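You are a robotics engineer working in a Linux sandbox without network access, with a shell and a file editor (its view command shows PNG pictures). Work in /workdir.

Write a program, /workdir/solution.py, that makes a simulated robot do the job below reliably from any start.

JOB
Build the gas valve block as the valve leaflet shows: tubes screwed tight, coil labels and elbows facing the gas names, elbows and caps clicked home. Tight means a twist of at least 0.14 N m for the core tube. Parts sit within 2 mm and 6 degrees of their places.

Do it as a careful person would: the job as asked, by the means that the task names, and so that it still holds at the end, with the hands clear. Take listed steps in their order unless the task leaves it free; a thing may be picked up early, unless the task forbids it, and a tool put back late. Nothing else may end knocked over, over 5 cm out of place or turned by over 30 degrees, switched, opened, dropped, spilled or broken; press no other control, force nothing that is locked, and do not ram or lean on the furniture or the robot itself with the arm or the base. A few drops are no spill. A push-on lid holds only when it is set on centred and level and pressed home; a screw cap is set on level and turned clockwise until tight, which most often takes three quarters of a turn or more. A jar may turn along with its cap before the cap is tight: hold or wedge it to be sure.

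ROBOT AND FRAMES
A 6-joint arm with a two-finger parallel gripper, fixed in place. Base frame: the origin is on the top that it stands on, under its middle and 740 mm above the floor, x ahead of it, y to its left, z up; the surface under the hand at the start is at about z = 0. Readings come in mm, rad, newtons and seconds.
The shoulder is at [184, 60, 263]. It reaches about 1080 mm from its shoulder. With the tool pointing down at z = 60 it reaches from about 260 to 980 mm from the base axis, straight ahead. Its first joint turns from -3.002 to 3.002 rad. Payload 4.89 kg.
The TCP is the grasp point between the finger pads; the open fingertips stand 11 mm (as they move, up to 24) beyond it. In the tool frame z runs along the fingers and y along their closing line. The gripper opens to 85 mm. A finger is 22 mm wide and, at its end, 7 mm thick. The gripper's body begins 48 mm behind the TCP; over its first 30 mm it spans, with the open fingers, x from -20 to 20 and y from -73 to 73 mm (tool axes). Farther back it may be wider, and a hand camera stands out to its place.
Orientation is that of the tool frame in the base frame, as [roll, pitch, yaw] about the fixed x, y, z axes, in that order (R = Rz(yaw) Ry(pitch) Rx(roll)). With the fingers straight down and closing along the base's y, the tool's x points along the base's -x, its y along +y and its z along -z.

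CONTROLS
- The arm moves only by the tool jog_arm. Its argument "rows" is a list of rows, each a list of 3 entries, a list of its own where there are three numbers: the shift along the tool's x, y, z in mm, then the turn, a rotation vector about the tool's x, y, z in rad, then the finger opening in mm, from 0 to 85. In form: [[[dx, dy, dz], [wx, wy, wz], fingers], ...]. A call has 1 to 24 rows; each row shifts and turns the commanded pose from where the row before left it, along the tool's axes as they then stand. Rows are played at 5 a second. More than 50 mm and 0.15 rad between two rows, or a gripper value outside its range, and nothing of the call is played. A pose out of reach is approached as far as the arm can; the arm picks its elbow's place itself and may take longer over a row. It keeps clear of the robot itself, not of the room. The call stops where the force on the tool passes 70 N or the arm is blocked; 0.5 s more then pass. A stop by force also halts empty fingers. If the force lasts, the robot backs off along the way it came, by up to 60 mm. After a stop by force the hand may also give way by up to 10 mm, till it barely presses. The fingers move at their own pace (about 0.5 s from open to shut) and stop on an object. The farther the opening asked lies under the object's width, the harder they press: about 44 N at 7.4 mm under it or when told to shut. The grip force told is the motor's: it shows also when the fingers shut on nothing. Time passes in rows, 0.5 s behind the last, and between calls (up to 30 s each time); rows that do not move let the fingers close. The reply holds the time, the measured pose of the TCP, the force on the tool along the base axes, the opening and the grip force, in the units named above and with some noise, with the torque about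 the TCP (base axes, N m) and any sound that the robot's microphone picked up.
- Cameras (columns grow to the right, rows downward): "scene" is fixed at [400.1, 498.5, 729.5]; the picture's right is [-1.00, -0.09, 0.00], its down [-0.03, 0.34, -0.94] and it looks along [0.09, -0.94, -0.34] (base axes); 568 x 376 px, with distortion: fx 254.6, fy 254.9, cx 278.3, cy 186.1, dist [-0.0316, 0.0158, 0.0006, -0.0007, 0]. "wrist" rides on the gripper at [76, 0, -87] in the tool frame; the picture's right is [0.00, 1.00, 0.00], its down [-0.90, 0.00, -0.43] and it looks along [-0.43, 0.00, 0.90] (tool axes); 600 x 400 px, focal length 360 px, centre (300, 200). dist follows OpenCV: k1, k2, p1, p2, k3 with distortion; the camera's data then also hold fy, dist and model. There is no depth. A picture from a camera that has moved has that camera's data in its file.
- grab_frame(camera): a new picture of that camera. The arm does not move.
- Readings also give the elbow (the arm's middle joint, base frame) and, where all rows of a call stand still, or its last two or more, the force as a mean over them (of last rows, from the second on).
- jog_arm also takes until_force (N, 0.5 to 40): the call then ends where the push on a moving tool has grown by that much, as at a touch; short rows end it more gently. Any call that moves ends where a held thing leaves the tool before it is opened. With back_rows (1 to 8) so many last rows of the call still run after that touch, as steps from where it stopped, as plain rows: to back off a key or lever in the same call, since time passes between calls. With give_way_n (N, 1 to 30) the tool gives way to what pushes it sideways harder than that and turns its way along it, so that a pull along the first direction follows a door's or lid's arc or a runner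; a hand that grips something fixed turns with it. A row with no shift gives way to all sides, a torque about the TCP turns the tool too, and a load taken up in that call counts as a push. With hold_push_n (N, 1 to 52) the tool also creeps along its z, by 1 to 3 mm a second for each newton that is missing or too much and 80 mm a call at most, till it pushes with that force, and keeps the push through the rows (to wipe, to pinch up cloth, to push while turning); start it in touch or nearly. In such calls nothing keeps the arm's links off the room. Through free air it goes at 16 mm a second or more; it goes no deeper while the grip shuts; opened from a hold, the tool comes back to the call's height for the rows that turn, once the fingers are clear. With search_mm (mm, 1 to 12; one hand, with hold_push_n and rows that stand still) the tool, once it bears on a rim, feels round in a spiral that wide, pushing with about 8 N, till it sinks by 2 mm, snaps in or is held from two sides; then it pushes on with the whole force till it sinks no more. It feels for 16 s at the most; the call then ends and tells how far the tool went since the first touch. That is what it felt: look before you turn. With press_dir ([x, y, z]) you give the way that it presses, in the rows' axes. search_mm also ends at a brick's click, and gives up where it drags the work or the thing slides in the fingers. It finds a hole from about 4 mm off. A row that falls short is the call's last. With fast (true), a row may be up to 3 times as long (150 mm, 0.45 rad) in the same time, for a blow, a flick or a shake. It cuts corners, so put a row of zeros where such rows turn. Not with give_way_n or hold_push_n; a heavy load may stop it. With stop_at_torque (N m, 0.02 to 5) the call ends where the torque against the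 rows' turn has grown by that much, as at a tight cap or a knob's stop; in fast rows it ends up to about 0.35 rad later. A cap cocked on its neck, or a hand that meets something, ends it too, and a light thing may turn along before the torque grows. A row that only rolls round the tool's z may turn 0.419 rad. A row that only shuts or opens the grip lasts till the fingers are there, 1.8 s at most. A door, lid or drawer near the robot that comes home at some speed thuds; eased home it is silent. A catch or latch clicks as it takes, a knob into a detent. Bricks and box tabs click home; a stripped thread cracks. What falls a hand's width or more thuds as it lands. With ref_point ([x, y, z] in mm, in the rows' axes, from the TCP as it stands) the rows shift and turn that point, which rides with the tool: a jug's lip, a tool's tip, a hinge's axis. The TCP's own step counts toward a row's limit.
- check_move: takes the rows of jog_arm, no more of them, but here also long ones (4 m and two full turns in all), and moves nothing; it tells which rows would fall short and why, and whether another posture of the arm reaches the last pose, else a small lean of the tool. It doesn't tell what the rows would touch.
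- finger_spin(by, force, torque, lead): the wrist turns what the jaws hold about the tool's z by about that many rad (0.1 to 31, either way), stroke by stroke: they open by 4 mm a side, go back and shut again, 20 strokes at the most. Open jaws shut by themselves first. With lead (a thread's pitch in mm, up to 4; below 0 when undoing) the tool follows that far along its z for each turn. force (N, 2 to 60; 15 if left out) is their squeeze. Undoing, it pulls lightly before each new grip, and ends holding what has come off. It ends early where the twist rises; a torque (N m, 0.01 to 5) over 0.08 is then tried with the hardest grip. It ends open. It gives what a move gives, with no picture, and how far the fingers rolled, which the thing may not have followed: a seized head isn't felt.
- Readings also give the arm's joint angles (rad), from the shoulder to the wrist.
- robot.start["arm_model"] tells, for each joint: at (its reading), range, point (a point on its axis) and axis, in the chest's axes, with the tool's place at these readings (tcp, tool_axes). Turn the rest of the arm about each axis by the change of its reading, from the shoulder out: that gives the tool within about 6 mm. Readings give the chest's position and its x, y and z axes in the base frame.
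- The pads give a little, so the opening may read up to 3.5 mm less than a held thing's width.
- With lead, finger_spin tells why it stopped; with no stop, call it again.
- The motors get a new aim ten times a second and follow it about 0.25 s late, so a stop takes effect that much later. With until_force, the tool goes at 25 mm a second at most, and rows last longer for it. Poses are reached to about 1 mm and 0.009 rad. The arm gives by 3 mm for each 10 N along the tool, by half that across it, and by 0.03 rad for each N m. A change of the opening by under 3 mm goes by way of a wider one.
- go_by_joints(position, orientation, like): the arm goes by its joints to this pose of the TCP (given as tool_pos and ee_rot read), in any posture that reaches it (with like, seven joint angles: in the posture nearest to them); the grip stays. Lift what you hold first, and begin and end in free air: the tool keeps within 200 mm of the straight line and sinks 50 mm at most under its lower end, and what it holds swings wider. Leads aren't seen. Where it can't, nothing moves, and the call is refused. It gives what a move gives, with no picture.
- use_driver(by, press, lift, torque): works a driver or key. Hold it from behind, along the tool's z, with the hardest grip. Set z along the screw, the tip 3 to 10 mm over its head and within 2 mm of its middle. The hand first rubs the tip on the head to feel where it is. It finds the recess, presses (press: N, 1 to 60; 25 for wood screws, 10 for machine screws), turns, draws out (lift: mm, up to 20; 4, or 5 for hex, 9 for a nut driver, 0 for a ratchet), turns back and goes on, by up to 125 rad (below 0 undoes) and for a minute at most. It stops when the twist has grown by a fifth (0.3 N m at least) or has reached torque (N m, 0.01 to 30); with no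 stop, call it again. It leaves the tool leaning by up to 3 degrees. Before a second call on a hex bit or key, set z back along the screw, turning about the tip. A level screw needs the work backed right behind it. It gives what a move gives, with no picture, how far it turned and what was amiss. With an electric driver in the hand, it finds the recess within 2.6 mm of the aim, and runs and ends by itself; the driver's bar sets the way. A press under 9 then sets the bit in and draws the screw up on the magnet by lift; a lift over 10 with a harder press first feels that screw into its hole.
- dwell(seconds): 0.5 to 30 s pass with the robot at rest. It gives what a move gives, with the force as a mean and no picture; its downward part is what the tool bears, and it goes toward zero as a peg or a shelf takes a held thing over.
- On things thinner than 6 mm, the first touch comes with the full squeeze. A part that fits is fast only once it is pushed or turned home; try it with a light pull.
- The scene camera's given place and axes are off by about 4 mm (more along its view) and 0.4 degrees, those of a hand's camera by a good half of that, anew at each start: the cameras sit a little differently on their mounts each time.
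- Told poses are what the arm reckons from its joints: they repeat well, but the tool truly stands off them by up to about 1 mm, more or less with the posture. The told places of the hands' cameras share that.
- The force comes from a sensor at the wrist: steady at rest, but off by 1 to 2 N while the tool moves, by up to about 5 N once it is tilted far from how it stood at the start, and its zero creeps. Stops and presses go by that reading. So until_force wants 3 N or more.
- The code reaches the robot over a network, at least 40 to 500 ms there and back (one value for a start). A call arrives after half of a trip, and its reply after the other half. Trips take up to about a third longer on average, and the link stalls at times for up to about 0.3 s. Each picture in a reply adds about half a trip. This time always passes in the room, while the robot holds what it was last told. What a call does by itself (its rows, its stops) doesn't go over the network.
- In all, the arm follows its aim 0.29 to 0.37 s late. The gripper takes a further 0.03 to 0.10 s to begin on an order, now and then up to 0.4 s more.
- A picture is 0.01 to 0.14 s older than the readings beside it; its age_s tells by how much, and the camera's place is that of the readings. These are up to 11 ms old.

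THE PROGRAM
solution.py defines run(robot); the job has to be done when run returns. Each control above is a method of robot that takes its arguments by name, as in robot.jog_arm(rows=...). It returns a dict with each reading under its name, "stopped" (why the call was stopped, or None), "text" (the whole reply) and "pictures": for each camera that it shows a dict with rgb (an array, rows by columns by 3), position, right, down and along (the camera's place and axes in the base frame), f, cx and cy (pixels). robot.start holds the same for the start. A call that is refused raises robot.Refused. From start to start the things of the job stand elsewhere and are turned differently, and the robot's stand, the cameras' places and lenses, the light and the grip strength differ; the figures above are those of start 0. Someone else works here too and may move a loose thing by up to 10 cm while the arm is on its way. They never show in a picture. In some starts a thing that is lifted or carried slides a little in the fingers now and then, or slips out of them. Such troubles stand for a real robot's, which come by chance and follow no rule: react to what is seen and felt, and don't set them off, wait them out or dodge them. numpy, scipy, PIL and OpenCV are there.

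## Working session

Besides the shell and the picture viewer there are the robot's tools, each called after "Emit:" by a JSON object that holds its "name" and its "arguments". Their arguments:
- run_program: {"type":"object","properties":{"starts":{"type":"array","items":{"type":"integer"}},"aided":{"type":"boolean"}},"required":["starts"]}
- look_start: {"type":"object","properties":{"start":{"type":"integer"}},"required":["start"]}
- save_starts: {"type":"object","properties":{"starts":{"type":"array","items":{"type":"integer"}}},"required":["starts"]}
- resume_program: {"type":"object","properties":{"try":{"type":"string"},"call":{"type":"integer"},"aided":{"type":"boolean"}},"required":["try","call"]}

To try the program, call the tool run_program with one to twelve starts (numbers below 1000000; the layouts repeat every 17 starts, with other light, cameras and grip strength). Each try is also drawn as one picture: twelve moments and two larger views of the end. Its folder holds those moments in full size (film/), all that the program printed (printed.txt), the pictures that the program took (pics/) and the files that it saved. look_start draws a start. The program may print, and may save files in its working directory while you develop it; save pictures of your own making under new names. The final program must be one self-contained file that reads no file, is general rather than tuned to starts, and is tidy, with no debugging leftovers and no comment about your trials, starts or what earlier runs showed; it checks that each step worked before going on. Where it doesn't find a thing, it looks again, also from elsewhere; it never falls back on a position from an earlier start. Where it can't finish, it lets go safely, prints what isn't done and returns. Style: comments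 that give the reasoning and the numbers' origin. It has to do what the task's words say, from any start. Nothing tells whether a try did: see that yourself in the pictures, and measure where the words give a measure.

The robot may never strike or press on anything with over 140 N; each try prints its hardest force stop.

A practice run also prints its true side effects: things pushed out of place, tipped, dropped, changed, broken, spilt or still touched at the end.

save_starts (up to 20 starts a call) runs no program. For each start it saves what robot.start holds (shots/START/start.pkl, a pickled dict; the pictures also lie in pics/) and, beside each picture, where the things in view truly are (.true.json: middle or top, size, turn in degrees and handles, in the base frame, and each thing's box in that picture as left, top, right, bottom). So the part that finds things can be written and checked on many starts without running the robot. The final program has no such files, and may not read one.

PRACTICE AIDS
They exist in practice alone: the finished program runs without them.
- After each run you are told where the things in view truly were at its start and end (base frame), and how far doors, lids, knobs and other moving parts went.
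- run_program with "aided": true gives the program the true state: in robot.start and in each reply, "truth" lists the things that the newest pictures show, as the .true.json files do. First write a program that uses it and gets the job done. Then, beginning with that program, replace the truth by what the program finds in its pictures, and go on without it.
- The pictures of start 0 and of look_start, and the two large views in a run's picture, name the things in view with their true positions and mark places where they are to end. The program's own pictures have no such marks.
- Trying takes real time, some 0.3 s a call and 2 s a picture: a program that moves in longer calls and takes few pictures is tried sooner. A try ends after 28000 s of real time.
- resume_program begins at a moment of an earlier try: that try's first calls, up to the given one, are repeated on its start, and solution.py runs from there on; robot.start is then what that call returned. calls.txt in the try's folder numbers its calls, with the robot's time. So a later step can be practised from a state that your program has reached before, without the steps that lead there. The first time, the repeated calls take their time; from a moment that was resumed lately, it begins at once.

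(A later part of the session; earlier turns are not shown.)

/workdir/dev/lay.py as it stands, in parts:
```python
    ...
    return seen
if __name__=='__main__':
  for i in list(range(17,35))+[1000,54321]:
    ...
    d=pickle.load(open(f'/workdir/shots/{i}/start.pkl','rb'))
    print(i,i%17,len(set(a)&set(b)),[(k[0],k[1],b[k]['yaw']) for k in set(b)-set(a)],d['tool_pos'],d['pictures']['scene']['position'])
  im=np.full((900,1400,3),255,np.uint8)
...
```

View /workdir/v/a.png

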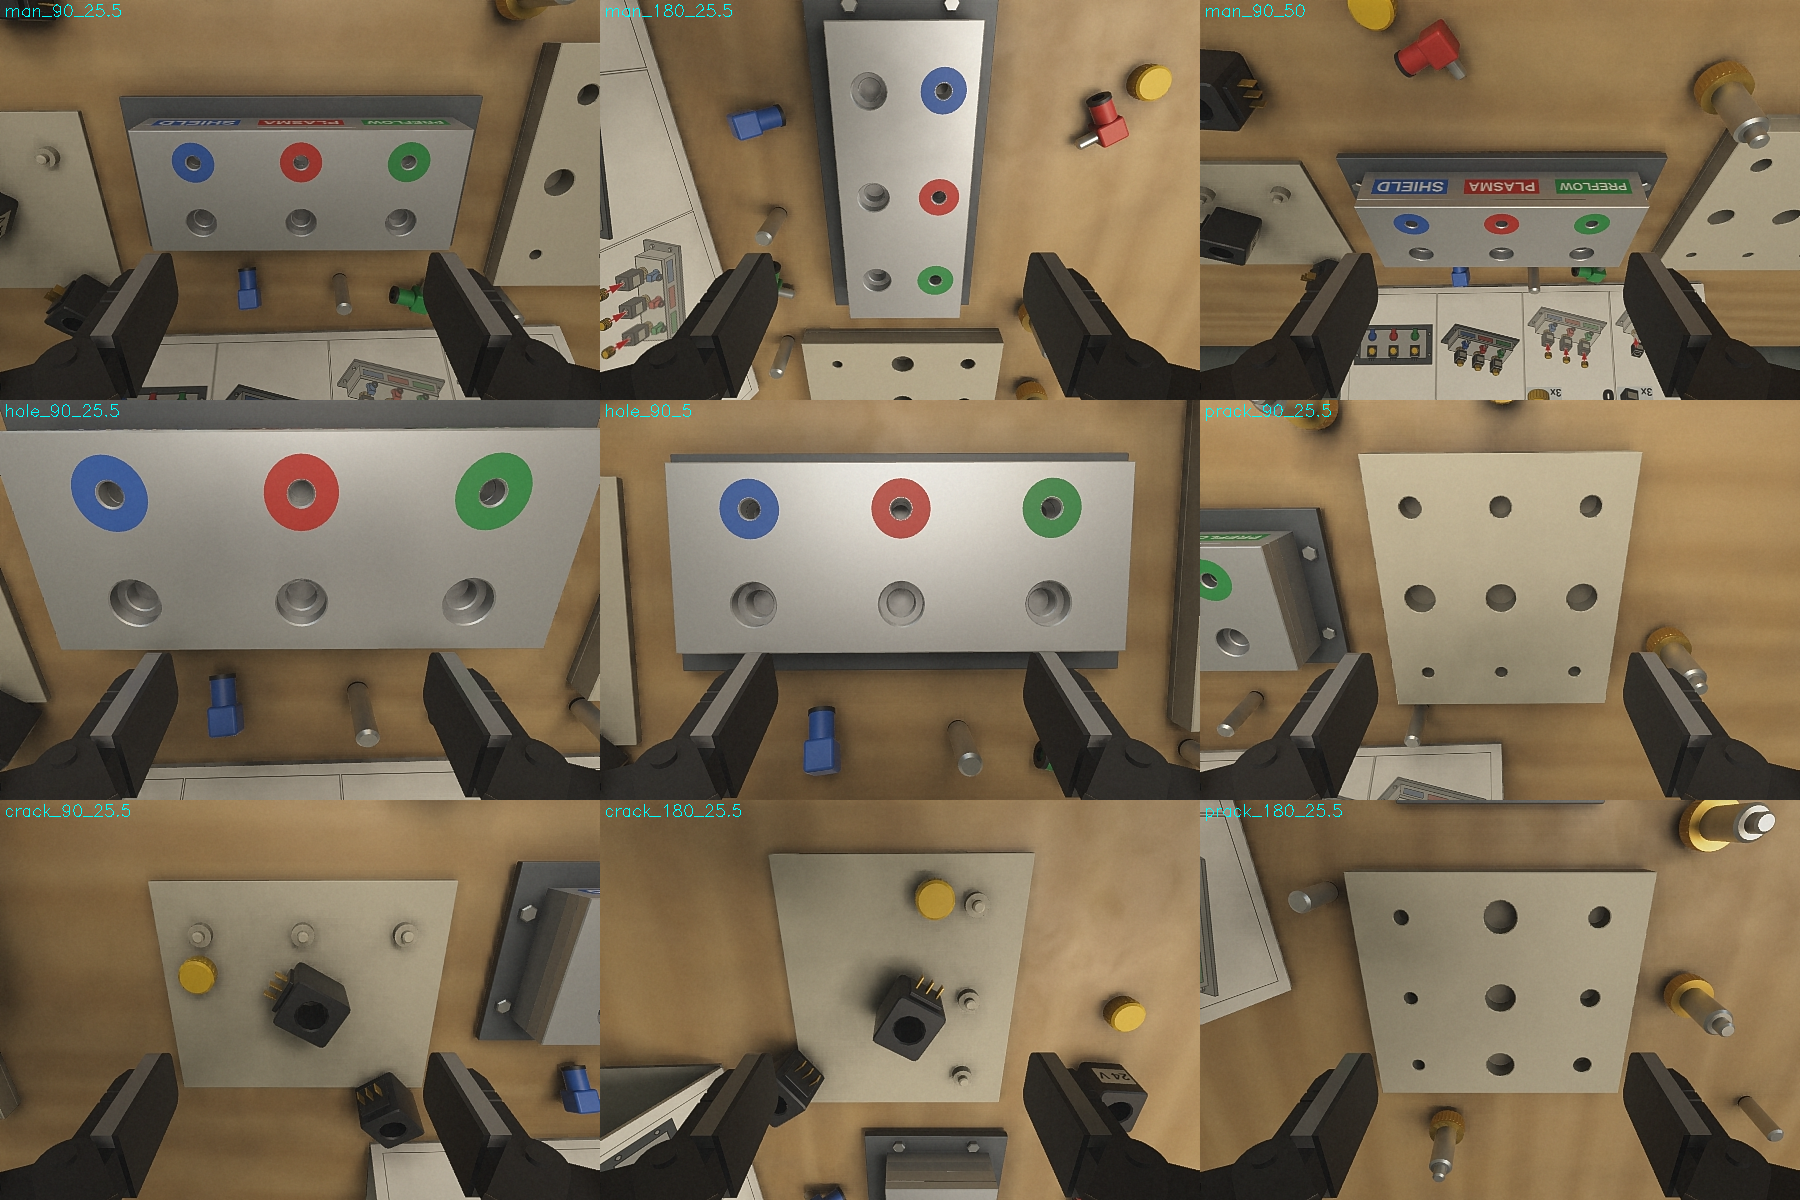

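View /workdir/v/b.png

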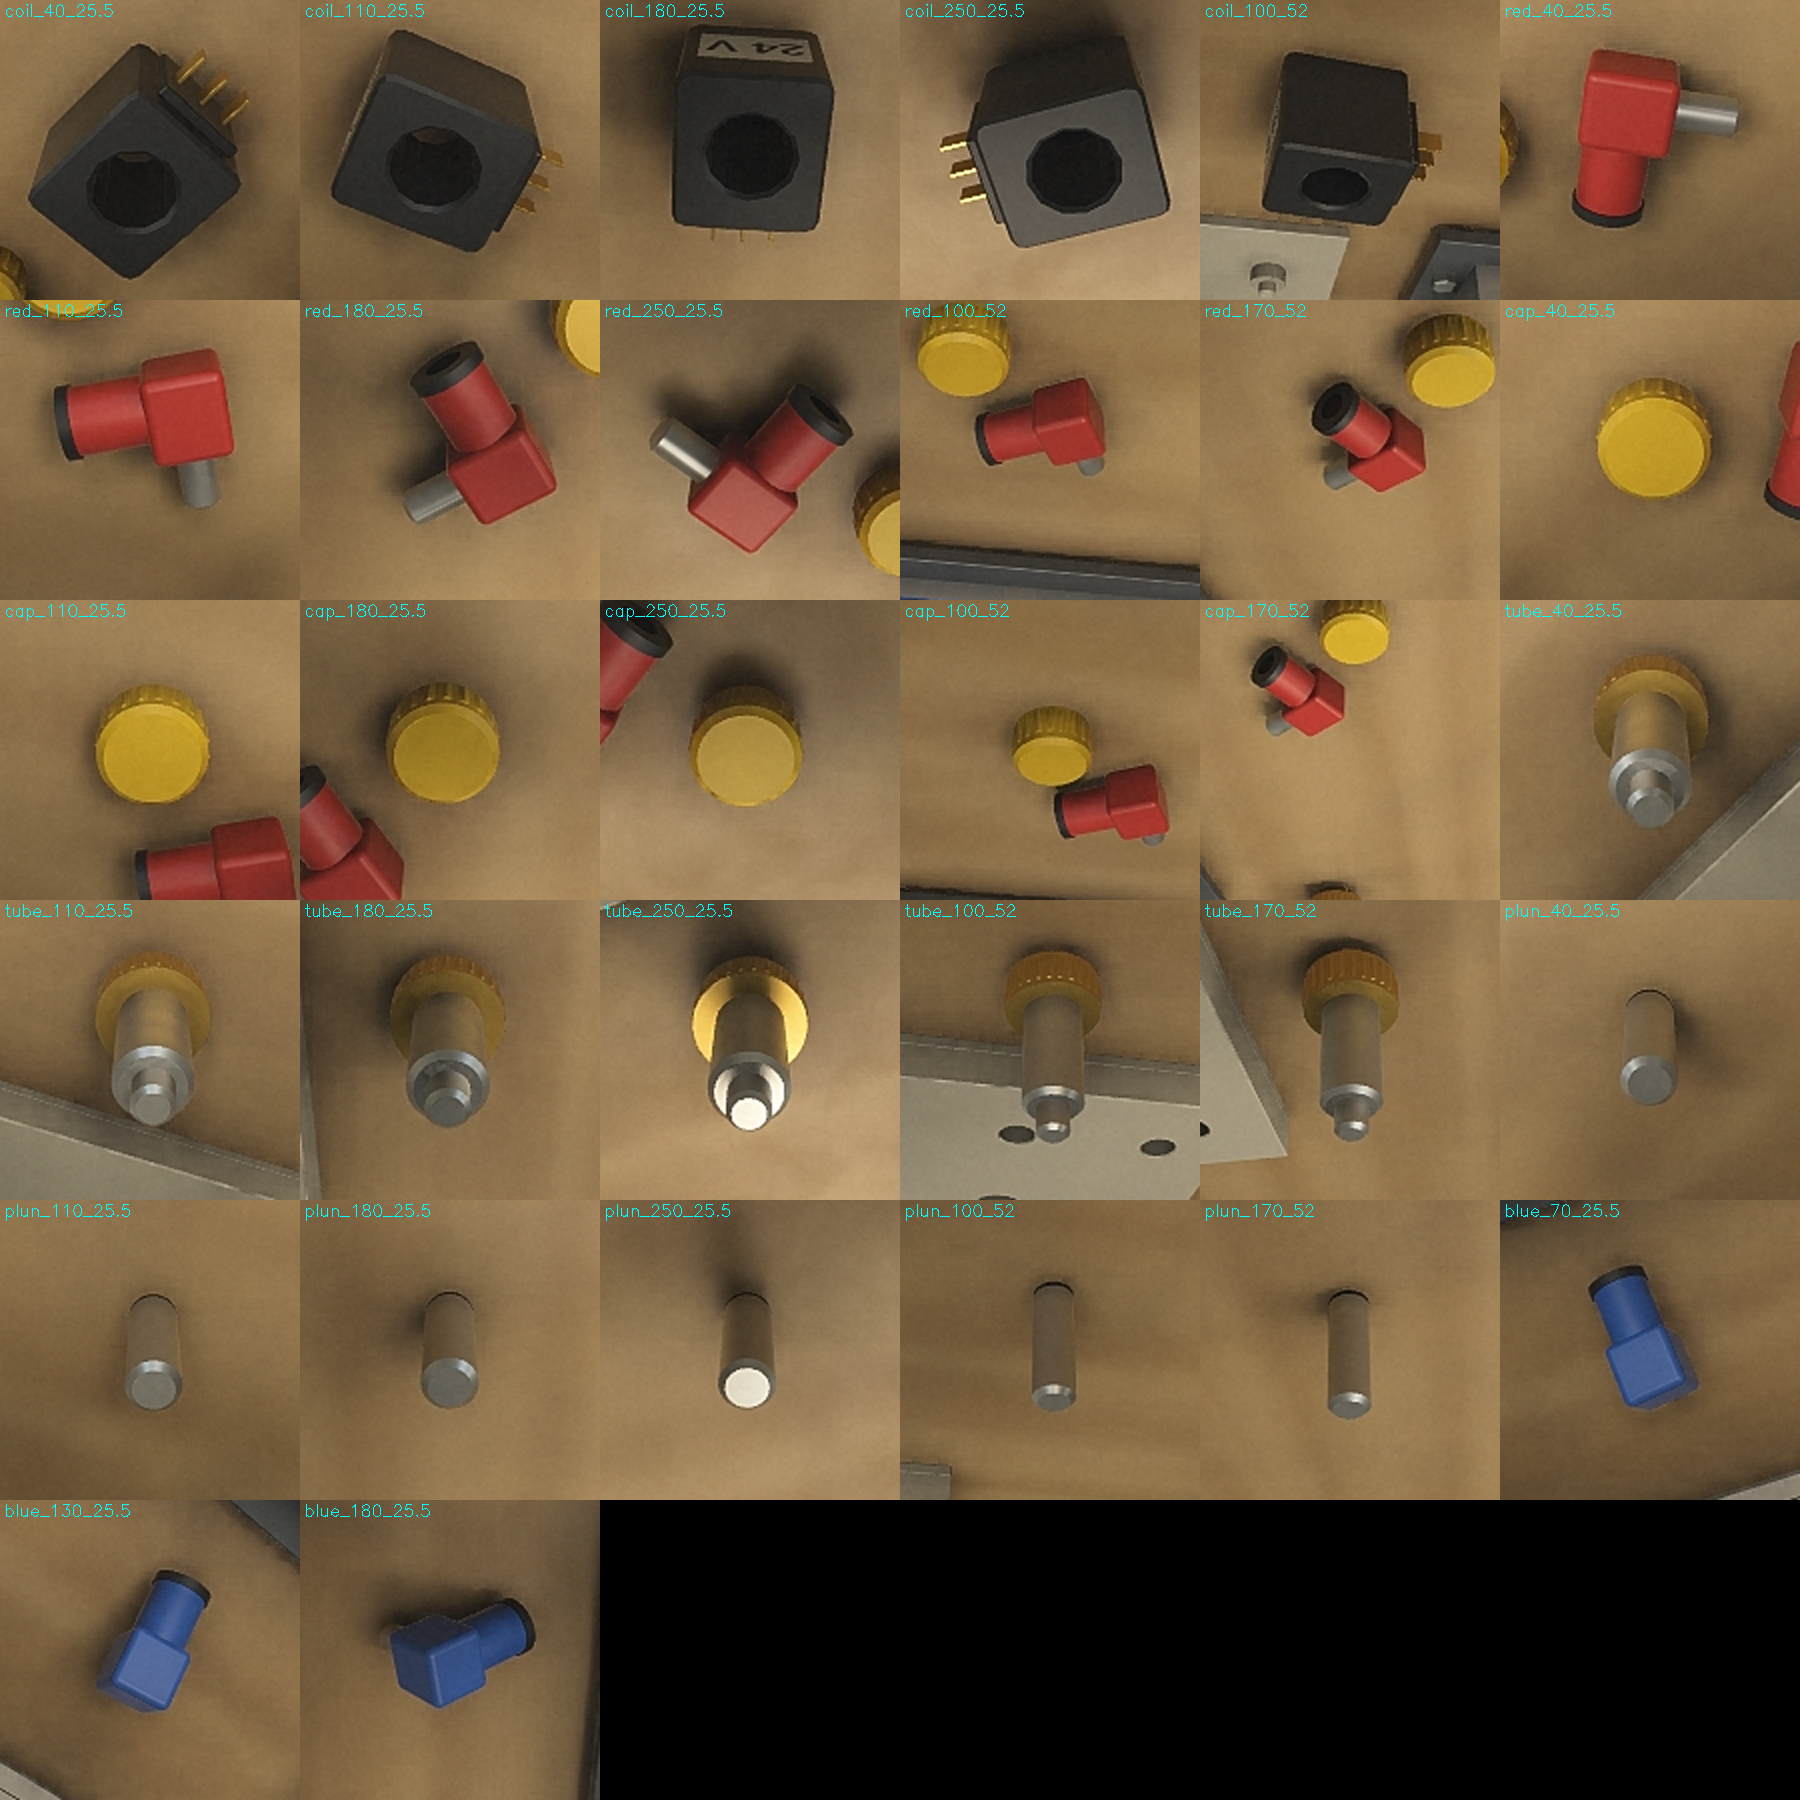

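```bash
cd /workdir/dev; cat > m1.py <<'EOF'
from base import *
from scipy.optimize import least_squares
P=pickle.load(open('../runs/006_start7/pics.pkl','rb'))
def camR(c): return np.c_[c['right'],c['down'],c['along']]
def proj(c,X):
    Y=(X-c['position'])@camR(c); return c['f']*Y[...,:2]/Y[...,2:]+[c['cx'],c['cy']]
def rect(c,x0,x1,y0,y1,z,s):
    xs=np.arange(x0,x1,1/s); ys=np.arange(y1,y0,-1/s); X,Y=np.meshgrid(xs,ys)
    uv=proj(c,np.dstack([X,Y,X*0+z])).astype(np.float32)-0.5
    return cv2.remap(c['rgb'],uv[...,0],uv[...,1],cv2.INTER_CUBIC)
def grid(im,x0,y1,s,step=10):
    im=im[:,:,::-1].copy(); o=im.copy()
    for i in range(0,im.shape[1],int(step*s)): cv2.line(o,(i,0),(i,im.shape[0]),(255,255,0),1); cv2.putText(im,str(int(x0+i/s)),(i+1,10),0,0.33,(0,0,255),1)
    for j in range(0,im.shape[0],int(step*s)): cv2.line(o,(0,j),(im.shape[1],j),(255,255,0),1); cv2.putText(im,str(int(y1-j/s)),(1,j+10),0,0.33,(0,0,255),1)
    return cv2.addWeighted(im,0.75,o,0.25,0)
if __name__=='__main__':
  for k in P:
    if k[:3] not in ('man','hol'): continue
    c=P[k]; s=4; im=rect(c,430,670,-300,-180,43,s).astype(float)
    out=[]
    for ch in (2,0,1):
        o=im[...,ch]-np.max(np.delete(im,ch,2),2)
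        m=(o>0.25*im[...,ch]).astype(np.uint8)
        if ch==0: m=(o>0.45*im[...,ch]).astype(np.uint8)
        cs,_=cv2.findContours(m,cv2.RETR_EXTERNAL,cv2.CHAIN_APPROX_NONE)
        cs=[q for q in cs if 400<cv2.contourArea(q)/s/s<700]
        for q in cs:
            e=cv2.fitEllipse(q); out.append(np.round([430+e[0][0]/s,-180-e[0][1]/s,e[1][0]/s,e[1][1]/s],1).tolist())
    print(k,out)
  a=grid(rect(P['hole_90_5'],420,680,-310,-170,43,4),420,-170,4)
  b=grid(rect(P['prack_180_25.5'],680,940,-350,-130,19,4),680,-130,4)
  cv2.imwrite('../v/a.png',np.vstack([a,b]))
EOF
python3 m1.py
```

```text
man_90_25.5 [[483.9, -215.6, 25.1, 25.1], [549.8, -215.5, 25.0, 25.1], [615.6, -215.4, 25.2, 25.4]]
man_135_25.5 [[483.1, -215.9, 25.0, 25.1], [548.9, -215.7, 24.9, 25.1], [614.6, -215.6, 25.1, 25.3]]
man_180_25.5 [[482.6, -216.7, 24.8, 24.9], [548.4, -216.5, 24.6, 24.8], [614.0, -216.4, 24.9, 25.1]]
man_230_25.5 [[482.8, -217.6, 24.0, 24.1], [548.8, -217.5, 24.2, 24.3], [614.4, -217.4, 24.6, 24.8]]
man_90_50 [[484.2, -214.9, 24.3, 24.8], [549.7, -214.9, 24.4, 24.9], [629.4, -288.7, 19.2, 29.9], [615.3, -214.8, 24.9, 25.2]]
hole_90_25.5 [[483.7, -216.3, 25.3, 25.4], [549.5, -216.2, 25.2, 25.3], [615.4, -216.1, 25.4, 25.5]]
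hole_180_25.5 [[548.5, -216.7, 25.0, 25.1], [614.0, -216.6, 25.0, 25.2]]
hole_90_5 [[483.9, -215.9, 25.2, 25.2], [549.8, -215.8, 24.9, 24.9], [615.8, -215.6, 25.2, 25.3]]
```

View /workdir/v/a.png

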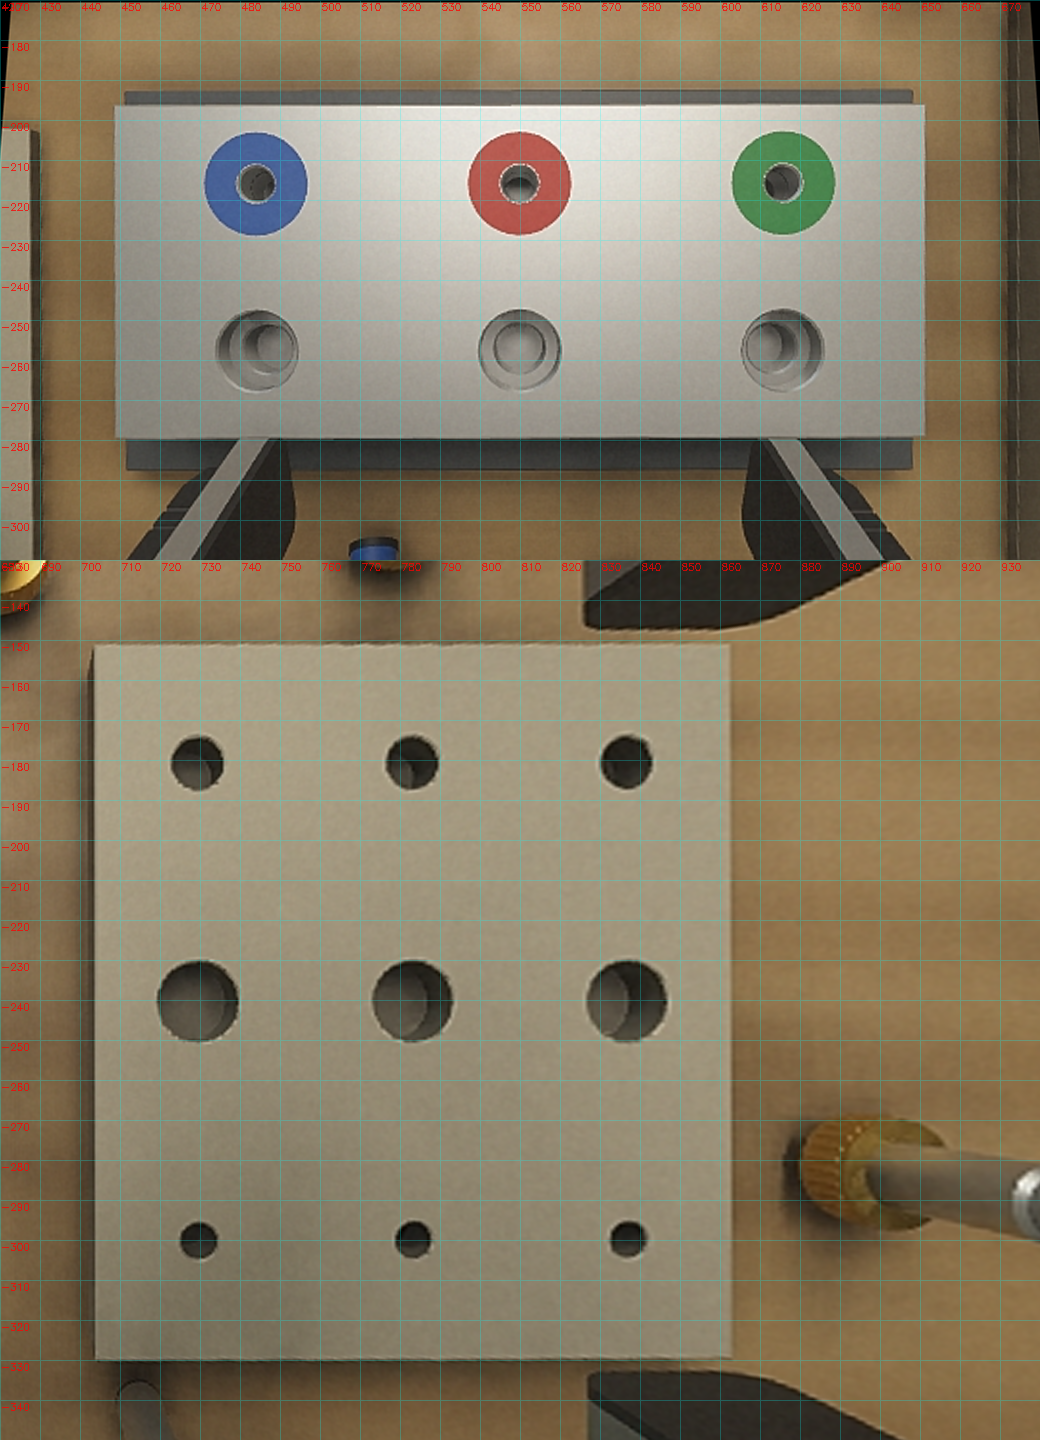

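```bash
cd /workdir/dev; cat > fit0.py <<'EOF'
from base import *
class Box:
    def __init__(s,lo,hi,colour='',bevel=0.):
        s.mid=(np.array(lo,float)+hi)/2; s.half=(np.array(hi,float)-lo)/2; s.colour=colour; s.bevel=bevel
    def distance(s,X):
        d=np.abs(X-s.mid)-(s.half-s.bevel)
        return np.linalg.norm(np.maximum(d,0),axis=-1)+np.minimum(d.max(-1),0)-s.bevel
    def edges(s,eye,step):
        P,T=[],[]
        for k in range(3):
            n=max(2,int(2*s.half[k]/step)); t=((np.arange(n)+.5)/n*2-1)*(s.half[k]-1.5*s.bevel)
            for a in (-1,1):
                for b in (-1,1):
                    c=np.roll([0,a,b],k); p=s.mid+c*(s.half-s.bevel); v=eye-p; v[k]=0
                    # a rounded edge: its outline where one face is seen, its crest where both are
                    w=np.cross(np.eye(3)[k],v); w/=np.linalg.norm(w); w*=np.sign(w@c)
                    if (w*c).min()<0: w=c*.7071
                    P.append(p+s.bevel*w+np.outer(t,np.eye(3)[k])); T.append(np.tile(np.eye(3)[k],(n,1)))
        return np.vstack(P),np.vstack(T)
class Round:
    def __init__(s,at,axis,r,z0,z1,colour='',bevel=(0,0),rings=()):
        s.at=np.array(at,float); s.k=axis; s.r,s.z0,s.z1,s.colour,s.bevel=r,z0,z1,colour,bevel
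        s.a,s.u,s.v=np.roll(np.eye(3),-axis,0)
        s.rings=[(r,z0+bevel[0]),(r,z1-bevel[1])]+[(r-b,z) for b,z in zip(bevel,(z0,z1)) if b]+list(rings)
    def distance(s,X):
        Y=X-s.at; z=Y[...,s.k]; r=np.hypot(Y@s.u,Y@s.v)-s.r
        h=np.maximum(s.z0-z,z-s.z1)
        d=np.hypot(np.maximum(r,0),np.maximum(h,0))+np.minimum(np.maximum(r,h),0)
        return np.maximum(d,.7071*(r+np.maximum(s.z0+s.bevel[0]-z,z-s.z1+s.bevel[1])))
    def edges(s,eye,step):
        P,T=[],[]
        for r,z in s.rings:
            n=max(8,int(6.283*r/step)); t=np.arange(n)*6.283/n; c,i=np.cos(t)[:,None],np.sin(t)[:,None]
            P.append(s.at+z*s.a+r*(c*s.u+i*s.v)); T.append(c*s.v-i*s.u)
        e=eye-s.at; d=np.hypot(e@s.u,e@s.v); lo,hi=s.z0+s.bevel[0],s.z1-s.bevel[1]
        if d>s.r and hi-lo>1:
            n=max(1,int((hi-lo)/step)); z=lo+(hi-lo)*(np.arange(n)+.5)/n
            for sg in (-1,1):
                t=np.arctan2(e@s.v,e@s.u)+sg*np.arccos(s.r/d)
                P.append(s.at+np.outer(z,s.a)+s.r*(np.cos(t)*s.u+np.sin(t)*s.v)); T.append(np.tile(s.a,(n,1)))
        return np.vstack(P),np.vstack(T)
STEPS=np.array([.6,1.2,2.2,3.5,5,7,10,13,17,21,26,32,39,47])
def visible(shape,P,eye):
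    d=eye-P; d/=np.linalg.norm(d,axis=1)[:,None]; X=P[:,None]+d[:,None]*STEPS[:,None]
    return np.min([b.distance(X).min(1) for b in shape],0)>-.12
class Pic:
    def __init__(s,c):
        s.rgb=c['rgb']; s.p=np.array(c['position']); s.R=np.c_[c['right'],c['down'],c['along']]; s.f=c['f']; s.c=np.array([c['cx'],c['cy']])-.5
        L=cv2.GaussianBlur(np.log(s.rgb.astype(np.float32)+20),(0,0),.7)
        F=np.dstack([L.mean(2),2*(L[...,0]-L[...,1]),1.2*(L[...,2]-L[...,1])])
        gx,gy=cv2.Sobel(F,cv2.CV_32F,1,0,scale=1/8),cv2.Sobel(F,cv2.CV_32F,0,1,scale=1/8)
        s.J=np.dstack([(gx*gx-gy*gy).sum(2),2*(gx*gy).sum(2)])
    def project(s,X):
        Y=(X-s.p)@s.R; return s.f*Y[...,:2]/Y[...,2:]+s.c
    def match(s,X,T,sig):
        uv=s.project(X); t=s.project(X+T*.1)-uv; t/=np.linalg.norm(t,axis=1)[:,None]+1e-9; n=np.c_[-t[:,1],t[:,0]]
        o=np.linspace(-2.5,2.5,21)*sig; g=(uv[:,None]+n[:,None]*o[:,None]).astype(np.float32)
        J=cv2.remap(s.J,g[...,0],g[...,1],cv2.INTER_LINEAR)
        e=np.maximum(J[...,0]*(n[:,0]**2-n[:,1]**2)[:,None]+J[...,1]*(2*n[:,0]*n[:,1])[:,None],0)
        top=e.max(1,keepdims=True)+1e-12
        w=(e/top)**1.5*np.exp(-.5*(o/sig)**2); d=(w*o).sum(1)/(w.sum(1)+1e-9)
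        conf=top[:,0]/(top[:,0]+.015**2)
        return uv,n,d,conf
def outline(shape,R,p,eye,step=1.5):
    e=R.T@(eye-p); E=[b.edges(e,step) for b in shape]; P=np.vstack([a for a,b in E]); T=np.vstack([b for a,b in E])
    v=visible(shape,P,e); return P,T,v
def draw(pic,shape,R,p,half=60,sc=4):
    P,T,v=outline(shape,R,p,pic.p); uv=pic.project(P[v]@R.T+p); c=np.round(uv.mean(0)).astype(int)
    im=cv2.getRectSubPix(pic.rgb[:,:,::-1].copy(),(2*half+1,2*half+1),(float(c[0]),float(c[1]))); im=cv2.resize(im,None,fx=sc,fy=sc,interpolation=cv2.INTER_CUBIC)
    for q in (uv-c+half+.5)*sc-.5: cv2.circle(im,(int(round(q[0])),int(round(q[1]))),1,(255,255,0),-1)
    return im
EOF
cat > m2.py <<'EOF'
from fit0 import *
P=pickle.load(open('../runs/006_start7/pics.pkl','rb'))
def Rz(a): return Rot.from_euler('z',a).as_matrix()
def cam(c,h):
    k=Pic(c); k.tool=c['tool']; k.p0,k.R0=k.p.copy(),k.R.copy(); setcam(k,h); return k
def setcam(k,h):
    k.p=k.p0+k.R0@h[:3]; k.R=k.R0@Rot.from_rotvec(h[3:6]).as_matrix()
def solve(pics,make,x,free,sigs=(3,3,2,2,1.5,1.5,1,1,1,.8,.8,.8,.8,.8,.8),hand=False,prior=None):
    x=np.array(x,float); x0=x.copy()
    for sig in sigs:
        Js,ds,ws=[],[],[]
        for k in pics:
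            if hand: setcam(k,x[-6:])
            sh,R,p=make(x); Pm,T,v=outline(sh,R,p,k.p); X=Pm@R.T+p
            uv,n,d,cf=k.match(X[v],T[v]@R.T,sig); ok=(uv[:,0]>3)&(uv[:,0]<596)&(uv[:,1]>3)&((uv[:,1]<250)|(abs(uv[:,0]-300)<120))
            J=[]
            for i in free:
                y=x.copy(); e=1e-5; y[i]+=e
                if hand: setcam(k,y[-6:])
                s2,R2,p2=make(y); eye=R2.T@(k.p-p2); P2=np.vstack([b.edges(eye,1.5)[0] for b in s2])
                J.append(((k.project(P2[v]@R2.T+p2)-uv)*n).sum(1)/e if len(P2)==len(Pm) else d*0)
            J=np.array(J).T; J[np.abs(J)>3000]=0
            Js.append(J); ds.append(d); ws.append(cf*ok/(1+(d/sig)**2))
        J,d,w=np.vstack(Js),np.concatenate(ds),np.concatenate(ws)
        H=J.T@(J*w[:,None]); x[free]+=1.2*np.linalg.solve(H+np.eye(len(free))*3,J.T@(w*d))
    if hand:
        for k in pics: setcam(k,x[-6:])
    print('rms',np.sqrt((w*d*d).sum()/w.sum()).round(3),np.round(x,3).tolist()); return x
def man(x):
    X,Y,Z,yaw,pit,yp,yv,rd,rv,hl,hw=x[:11]
    sh=[Box([-hl,-hw,-.01],[hl,hw,0])]
    for i in (-1,0,1): sh+=[Round([i*pit,yp,0],2,rd,0,0),Round([i*pit,yv,0],2,rv,0,0)]
    return sh,Rz(yaw),np.array([X,Y,Z])
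if __name__=='__main__':
    pics=[cam(P[k],np.zeros(6)) for k in P if k[:3] in ('man','hol')]
    x=solve(pics,man,[549.5,-240,43,0,66,24,-18,13,10.3,102,42]+[0]*6,[0,1,2,3,5,6,7,8,9,10,11,12,13,14,15,16],hand=True,sigs=(3,3,2,2,1.5,1.5)+(1,)*10)
    x=solve(pics,man,x,list(range(17)),hand=True,sigs=(1,)*10)
    h=x[-6:]; np.save('h7.npy',h)
    k=pics[0]; print(k.tool[1].T@(k.p-k.tool[0]),k.tool[1].T@k.R)
    for k in pics: solve([k],man,x,[0,1,2,3],sigs=(1,)*5)
EOF
python3 m2.py
```

```text
rms 0.254 [549.645, -238.554, 42.72, -0.001, 66.0, 21.938, -19.872, 12.842, 10.13, 101.815, 41.912, 0.102, 0.228, -0.455, -0.004, -0.001, 0.003]
rms 0.253 [549.652, -238.54, 42.753, -0.001, 66.099, 21.961, -19.897, 12.857, 10.142, 101.923, 41.959, 0.091, 0.258, -0.679, -0.004, -0.001, 0.003]
[ 74.99670514  -0.69571169 -88.34956916] [[-1.98366103e-03 -9.01381949e-01 -4.33035387e-01]
 [ 9.99997847e-01 -2.25113752e-03  7.79353064e-06]
 [-9.70689360e-04 -4.33034172e-01  9.01383659e-01]]
rms 0.163 [549.607, -238.399, 42.867, -0.002, 66.099, 21.961, -19.897, 12.857, 10.142, 101.923, 41.959, 0.091, 0.258, -0.679, -0.004, -0.001, 0.003]
rms 0.188 [549.711, -238.37, 42.824, -0.001, 66.099, 21.961, -19.897, 12.857, 10.142, 101.923, 41.959, 0.091, 0.258, -0.679, -0.004, -0.001, 0.003]
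rms 0.211 [549.64, -238.606, 42.694, -0.001, 66.099, 21.961, -19.897, 12.857, 10.142, 101.923, 41.959, 0.091, 0.258, -0.679, -0.004, -0.001, 0.003]
rms 0.203 [549.804, -238.415, 42.505, -0.001, 66.099, 21.961, -19.897, 12.857, 10.142, 101.923, 41.959, 0.091, 0.258, -0.679, -0.004, -0.001, 0.003]
rms 0.264 [549.499, -238.494, 42.878, -0.003, 66.099, 21.961, -19.897, 12.857, 10.142, 101.923, 41.959, 0.091, 0.258, -0.679, -0.004, -0.001, 0.003]
rms 0.259 [549.585, -238.537, 42.913, -0.001, 66.099, 21.961, -19.897, 12.857, 10.142, 101.923, 41.959, 0.091, 0.258, -0.679, -0.004, -0.001, 0.003]
rms 0.309 [549.586, -238.548, 42.642, -0.001, 66.099, 21.961, -19.897, 12.857, 10.142, 101.923, 41.959, 0.091, 0.258, -0.679, -0.004, -0.001, 0.003]
rms 0.265 [549.791, -238.557, 42.665, -0.001, 66.099, 21.961, -19.897, 12.857, 10.142, 101.923, 41.959, 0.091, 0.258, -0.679, -0.004, -0.001, 0.003]
```

```bash
cd /workdir/dev; cat > m3.py <<'EOF'
from m2 import *
h=np.load('h7.npy')
def get(n): return [cam(P[k],h) for k in P if k.startswith(n+'_')]
rows=[]
def show(pics,make,x,half=50):
    sh,R,p=make(x); ims=[draw(k,sh,R,p,half,300/(2*half+1)) for k in pics][:6]
    ims=[cv2.resize(i,(300,300)) for i in ims]
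    while len(ims)<6: ims.append(ims[0]*0)
    rows.append(np.hstack(ims))
O=[0,0,0]
def plun(x): return [Round(O,2,x[3],0,x[4],bevel=(0,x[5]))],np.eye(3),x[:3]
k=get('plun'); x=solve(k,plun,[888,-35,0,6,40,1.2],[0,1,2,3,4,5]); show(k,plun,x)
def tube(x): return [Round(O,2,x[3],x[4],x[5],bevel=(0,0)),Round(O,2,x[6],x[5],x[7],bevel=(0,x[8])),Round(O,2,x[9],x[7],x[10],bevel=(0,x[11]))],np.eye(3),x[:3]
k=get('tube'); x=solve(k,tube,[786,-111,0,14,6,16,8.5,51,1.3,4.2,60,1],[0,1,3,4,5,6,7,8,9,10,11]); show(k,tube,x,65)
def cap(x): return [Round(O,2,x[3],0,x[4],bevel=(0,x[5]))],np.eye(3),x[:3]
k=get('cap'); x=solve(k,cap,[485,-78,0,11,12.5,1.2],[0,1,2,3,4,5]); show(k,cap,x)
def coil(x): return [Box([-x[4],-x[5],0],[x[4],x[6],x[7]],bevel=1.5),Round(O,2,x[8],x[7],x[7]),Box([-x[9],x[6],x[10]],[x[9],x[11],x[12]])]+[Box([i*x[13]-.4,x[11],x[14]],[i*x[13]+.4,x[15],x[16]]) for i in(-1,0,1)],Rz(x[3]),x[:3]
k=get('coil'); x=solve(k,coil,[382,-121,0,np.radians(-94),16,17,17,34,9.5,11,6,20,28,7,14,29,20],[0,1,3,4,5,6,7,8,9,10,11,12,13,14,15,16]); show(k,coil,x,70)
def elb(x): return [Box([-x[6],-x[7],x[8]],[x[6],x[7],x[9]],bevel=1.2),Round(O,2,x[10],0,x[8]),Round([0,0,x[11]],1,x[12],-x[13],-x[7]),Round([0,0,x[11]],1,x[14],-x[15],-x[13])],Rot.from_euler('xyz',x[3:6]).as_matrix(),x[:3]
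k=get('red')
im=rect=None
from m1 import rect,grid
cv2.imwrite('../v/b.png',np.hstack([grid(rect(P['red_40_25.5'],480,540,-140,-80,12,10),480,-80,10),grid(rect(P['blue_130_25.5'],480,540,-370,-310,15,10),480,-310,10)]))
cv2.imwrite('../v/a.png',np.vstack(rows))
EOF
python3 m3.py
```

```text
rms 0.278 [887.887, -35.926, 1.607, 5.866, 36.862, 0.044]
rms 0.278 [785.562, -111.506, 0.0, 14.075, 6.78, 18.599, 8.545, 50.313, 0.009, 4.434, 59.033, -0.063]
rms 0.188 [484.753, -78.671, 0.709, 11.034, 10.524, 0.025]
rms 0.446 [381.168, -120.719, 0.0, -1.648, 15.864, 18.129, 18.224, 33.93, 9.543, 10.358, 7.493, 20.868, 28.4, 6.878, 15.826, 29.145, 21.074]
```

View /workdir/v/a.png

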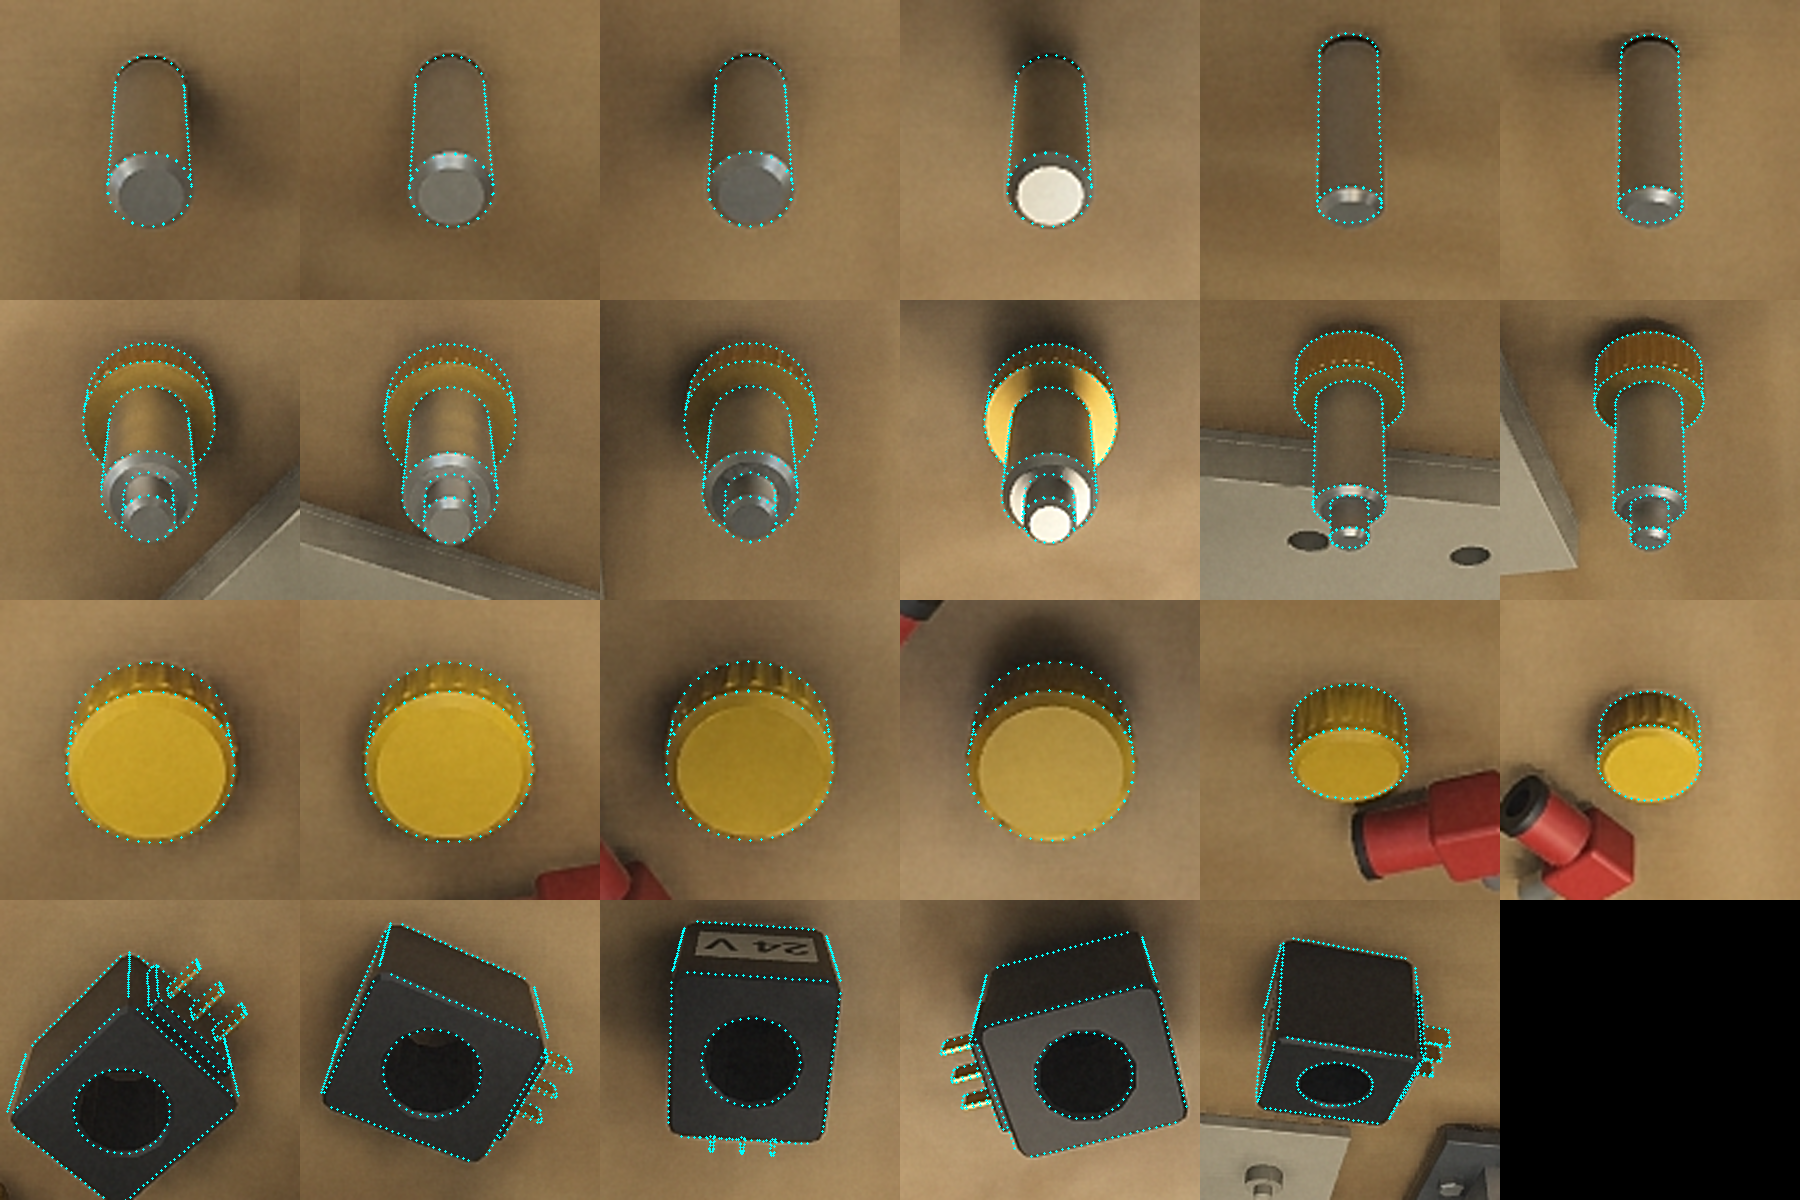

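View /workdir/v/b.png

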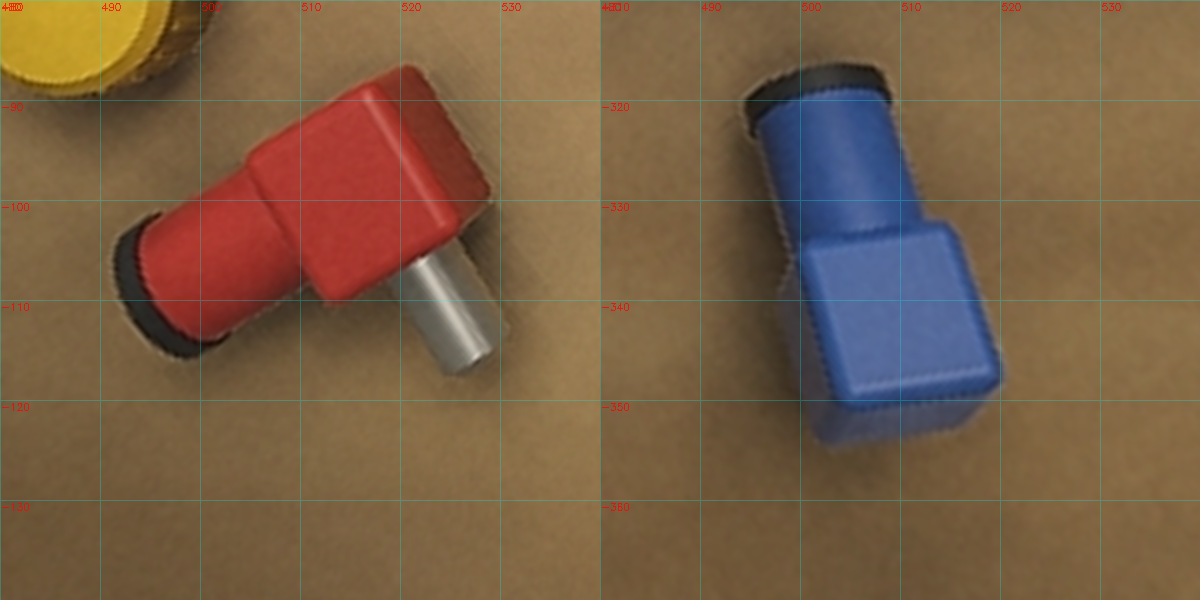

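```bash
cd /workdir/dev; cat > m4.py <<'EOF'
from m2 import *
h=np.load('h7.npy')
def get(n): return [cam(P[k],h) for k in P if k.startswith(n+'_')]
rows=[]
def show(pics,make,x,half=50):
    sh,R,p=make(x); ims=[draw(k,sh,R,p,half,300/(2*half+1)) for k in pics][:6]
    ims=[cv2.resize(i,(300,300)) for i in ims]
    while len(ims)<6: ims.append(ims[0]*0)
    rows.append(np.hstack(ims))
O=[0,0,0]
def mk(R0):
  def elb(x): return [Box([-x[6],-x[7],x[8]],[x[6],x[7],x[9]],bevel=1.5),Round(O,2,x[10],x[16],x[8]),Round([0,0,0],1,x[12],-x[13],-x[7]),Round([0,0,0],1,x[14],-x[15],-x[13])],Rot.from_rotvec(x[3:6]).as_matrix()@R0,x[:3]
  return elb
k=get('red')
y=np.array([np.cos(.52),np.sin(.52),0]); z=np.array([-y[1],y[0],0]); R0=np.c_[np.cross(y,z),y,z]
x=solve(k,mk(R0),[516.5,-99,8,0,0,0,8,8,-10,8,4,0,7,22,7.7,24,-23],[0,1,2,3,4,5],sigs=(5,5,5,4,4,3,3,2,2,2,1,1))
x=solve(k,mk(R0),x,[0,1,2,3,4,5,6,7,8,9,10,12,13,14,15,16],sigs=(2,1.5,1.5)+(1,)*12); show(k,mk(R0),x)
k=get('blue')
R0=Rz(np.radians(192))@Rot.from_euler('x',np.radians(37)).as_matrix()
x[:6]=[510,-342,20,0,0,0]
x=solve(k,mk(R0),x,[0,1,2,3,4,5],sigs=(5,5,5,4,4,3,3,2,2,2,1,1,1,1,1,1)); show(k,mk(R0),x)
print(mk(R0)(x)[1])
def plun(x): return [Round(O,2,x[3],0,x[4],bevel=(0,1.3),rings=[(x[3],x[5])])],np.eye(3),x[:3]
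k=get('plun'); x=solve(k,plun,[888,-36,0,6,40,2],[0,1,2,3,4,5],sigs=(1,)*12); show(k,plun,x)
def tube(x): return [Round(O,2,x[3],x[4],x[5],bevel=(0,0)),Round(O,2,x[6],x[5],x[7],bevel=(0,1.3)),Round(O,2,x[9],x[7],x[10],bevel=(0,1))],np.eye(3),x[:3]
k=get('tube'); x=solve(k,tube,[785.6,-111.5,0,14,7,18.6,8.5,51.6,1.3,4.5,60,1],[0,1,3,4,5,6,7,9,10],sigs=(1,)*12); show(k,tube,x,65)
def cap(x): return [Round(O,2,x[3],0,x[4],bevel=(0,1.3))],np.eye(3),x[:3]
k=get('cap'); x=solve(k,cap,[484.7,-78.6,0,11,12.5,1.2],[0,1,2,3,4],sigs=(1,)*12); show(k,cap,x)
cv2.imwrite('../v/a.png',np.vstack(rows[:3]))
EOF
python3 m4.py
```

```text
rms 0.484 [514.891, -98.043, 8.068, -0.013, 0.023, 0.015, 8.0, 8.0, -10.0, 8.0, 4.0, 0.0, 7.0, 22.0, 7.7, 24.0, -23.0]
rms 0.402 [515.128, -98.114, 8.511, -0.002, 0.002, 0.005, 7.524, 7.796, -9.729, 8.058, 3.786, 0.0, 6.88, 22.219, 7.332, 22.205, -21.744]
rms 0.373 [507.273, -342.294, 20.12, 0.045, -0.016, -0.067, 7.524, 7.796, -9.729, 8.058, 3.786, 0.0, 6.88, 22.219, 7.332, 22.205, -21.744]
[[-0.98968553  0.10305559 -0.09950925]
 [-0.14129687 -0.81672649  0.5594578 ]
 [-0.02361659  0.56774764  0.82286383]]
rms 0.346 [887.881, -35.924, 1.765, 5.883, 38.187, 0.049]
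rms 0.372 [785.56, -111.486, 0.0, 14.084, 6.817, 18.595, 8.541, 51.789, 1.3, 4.501, 60.226, 1.0]
rms 0.389 [484.77, -78.613, 1.028, 11.171, 11.623, 1.2]
```

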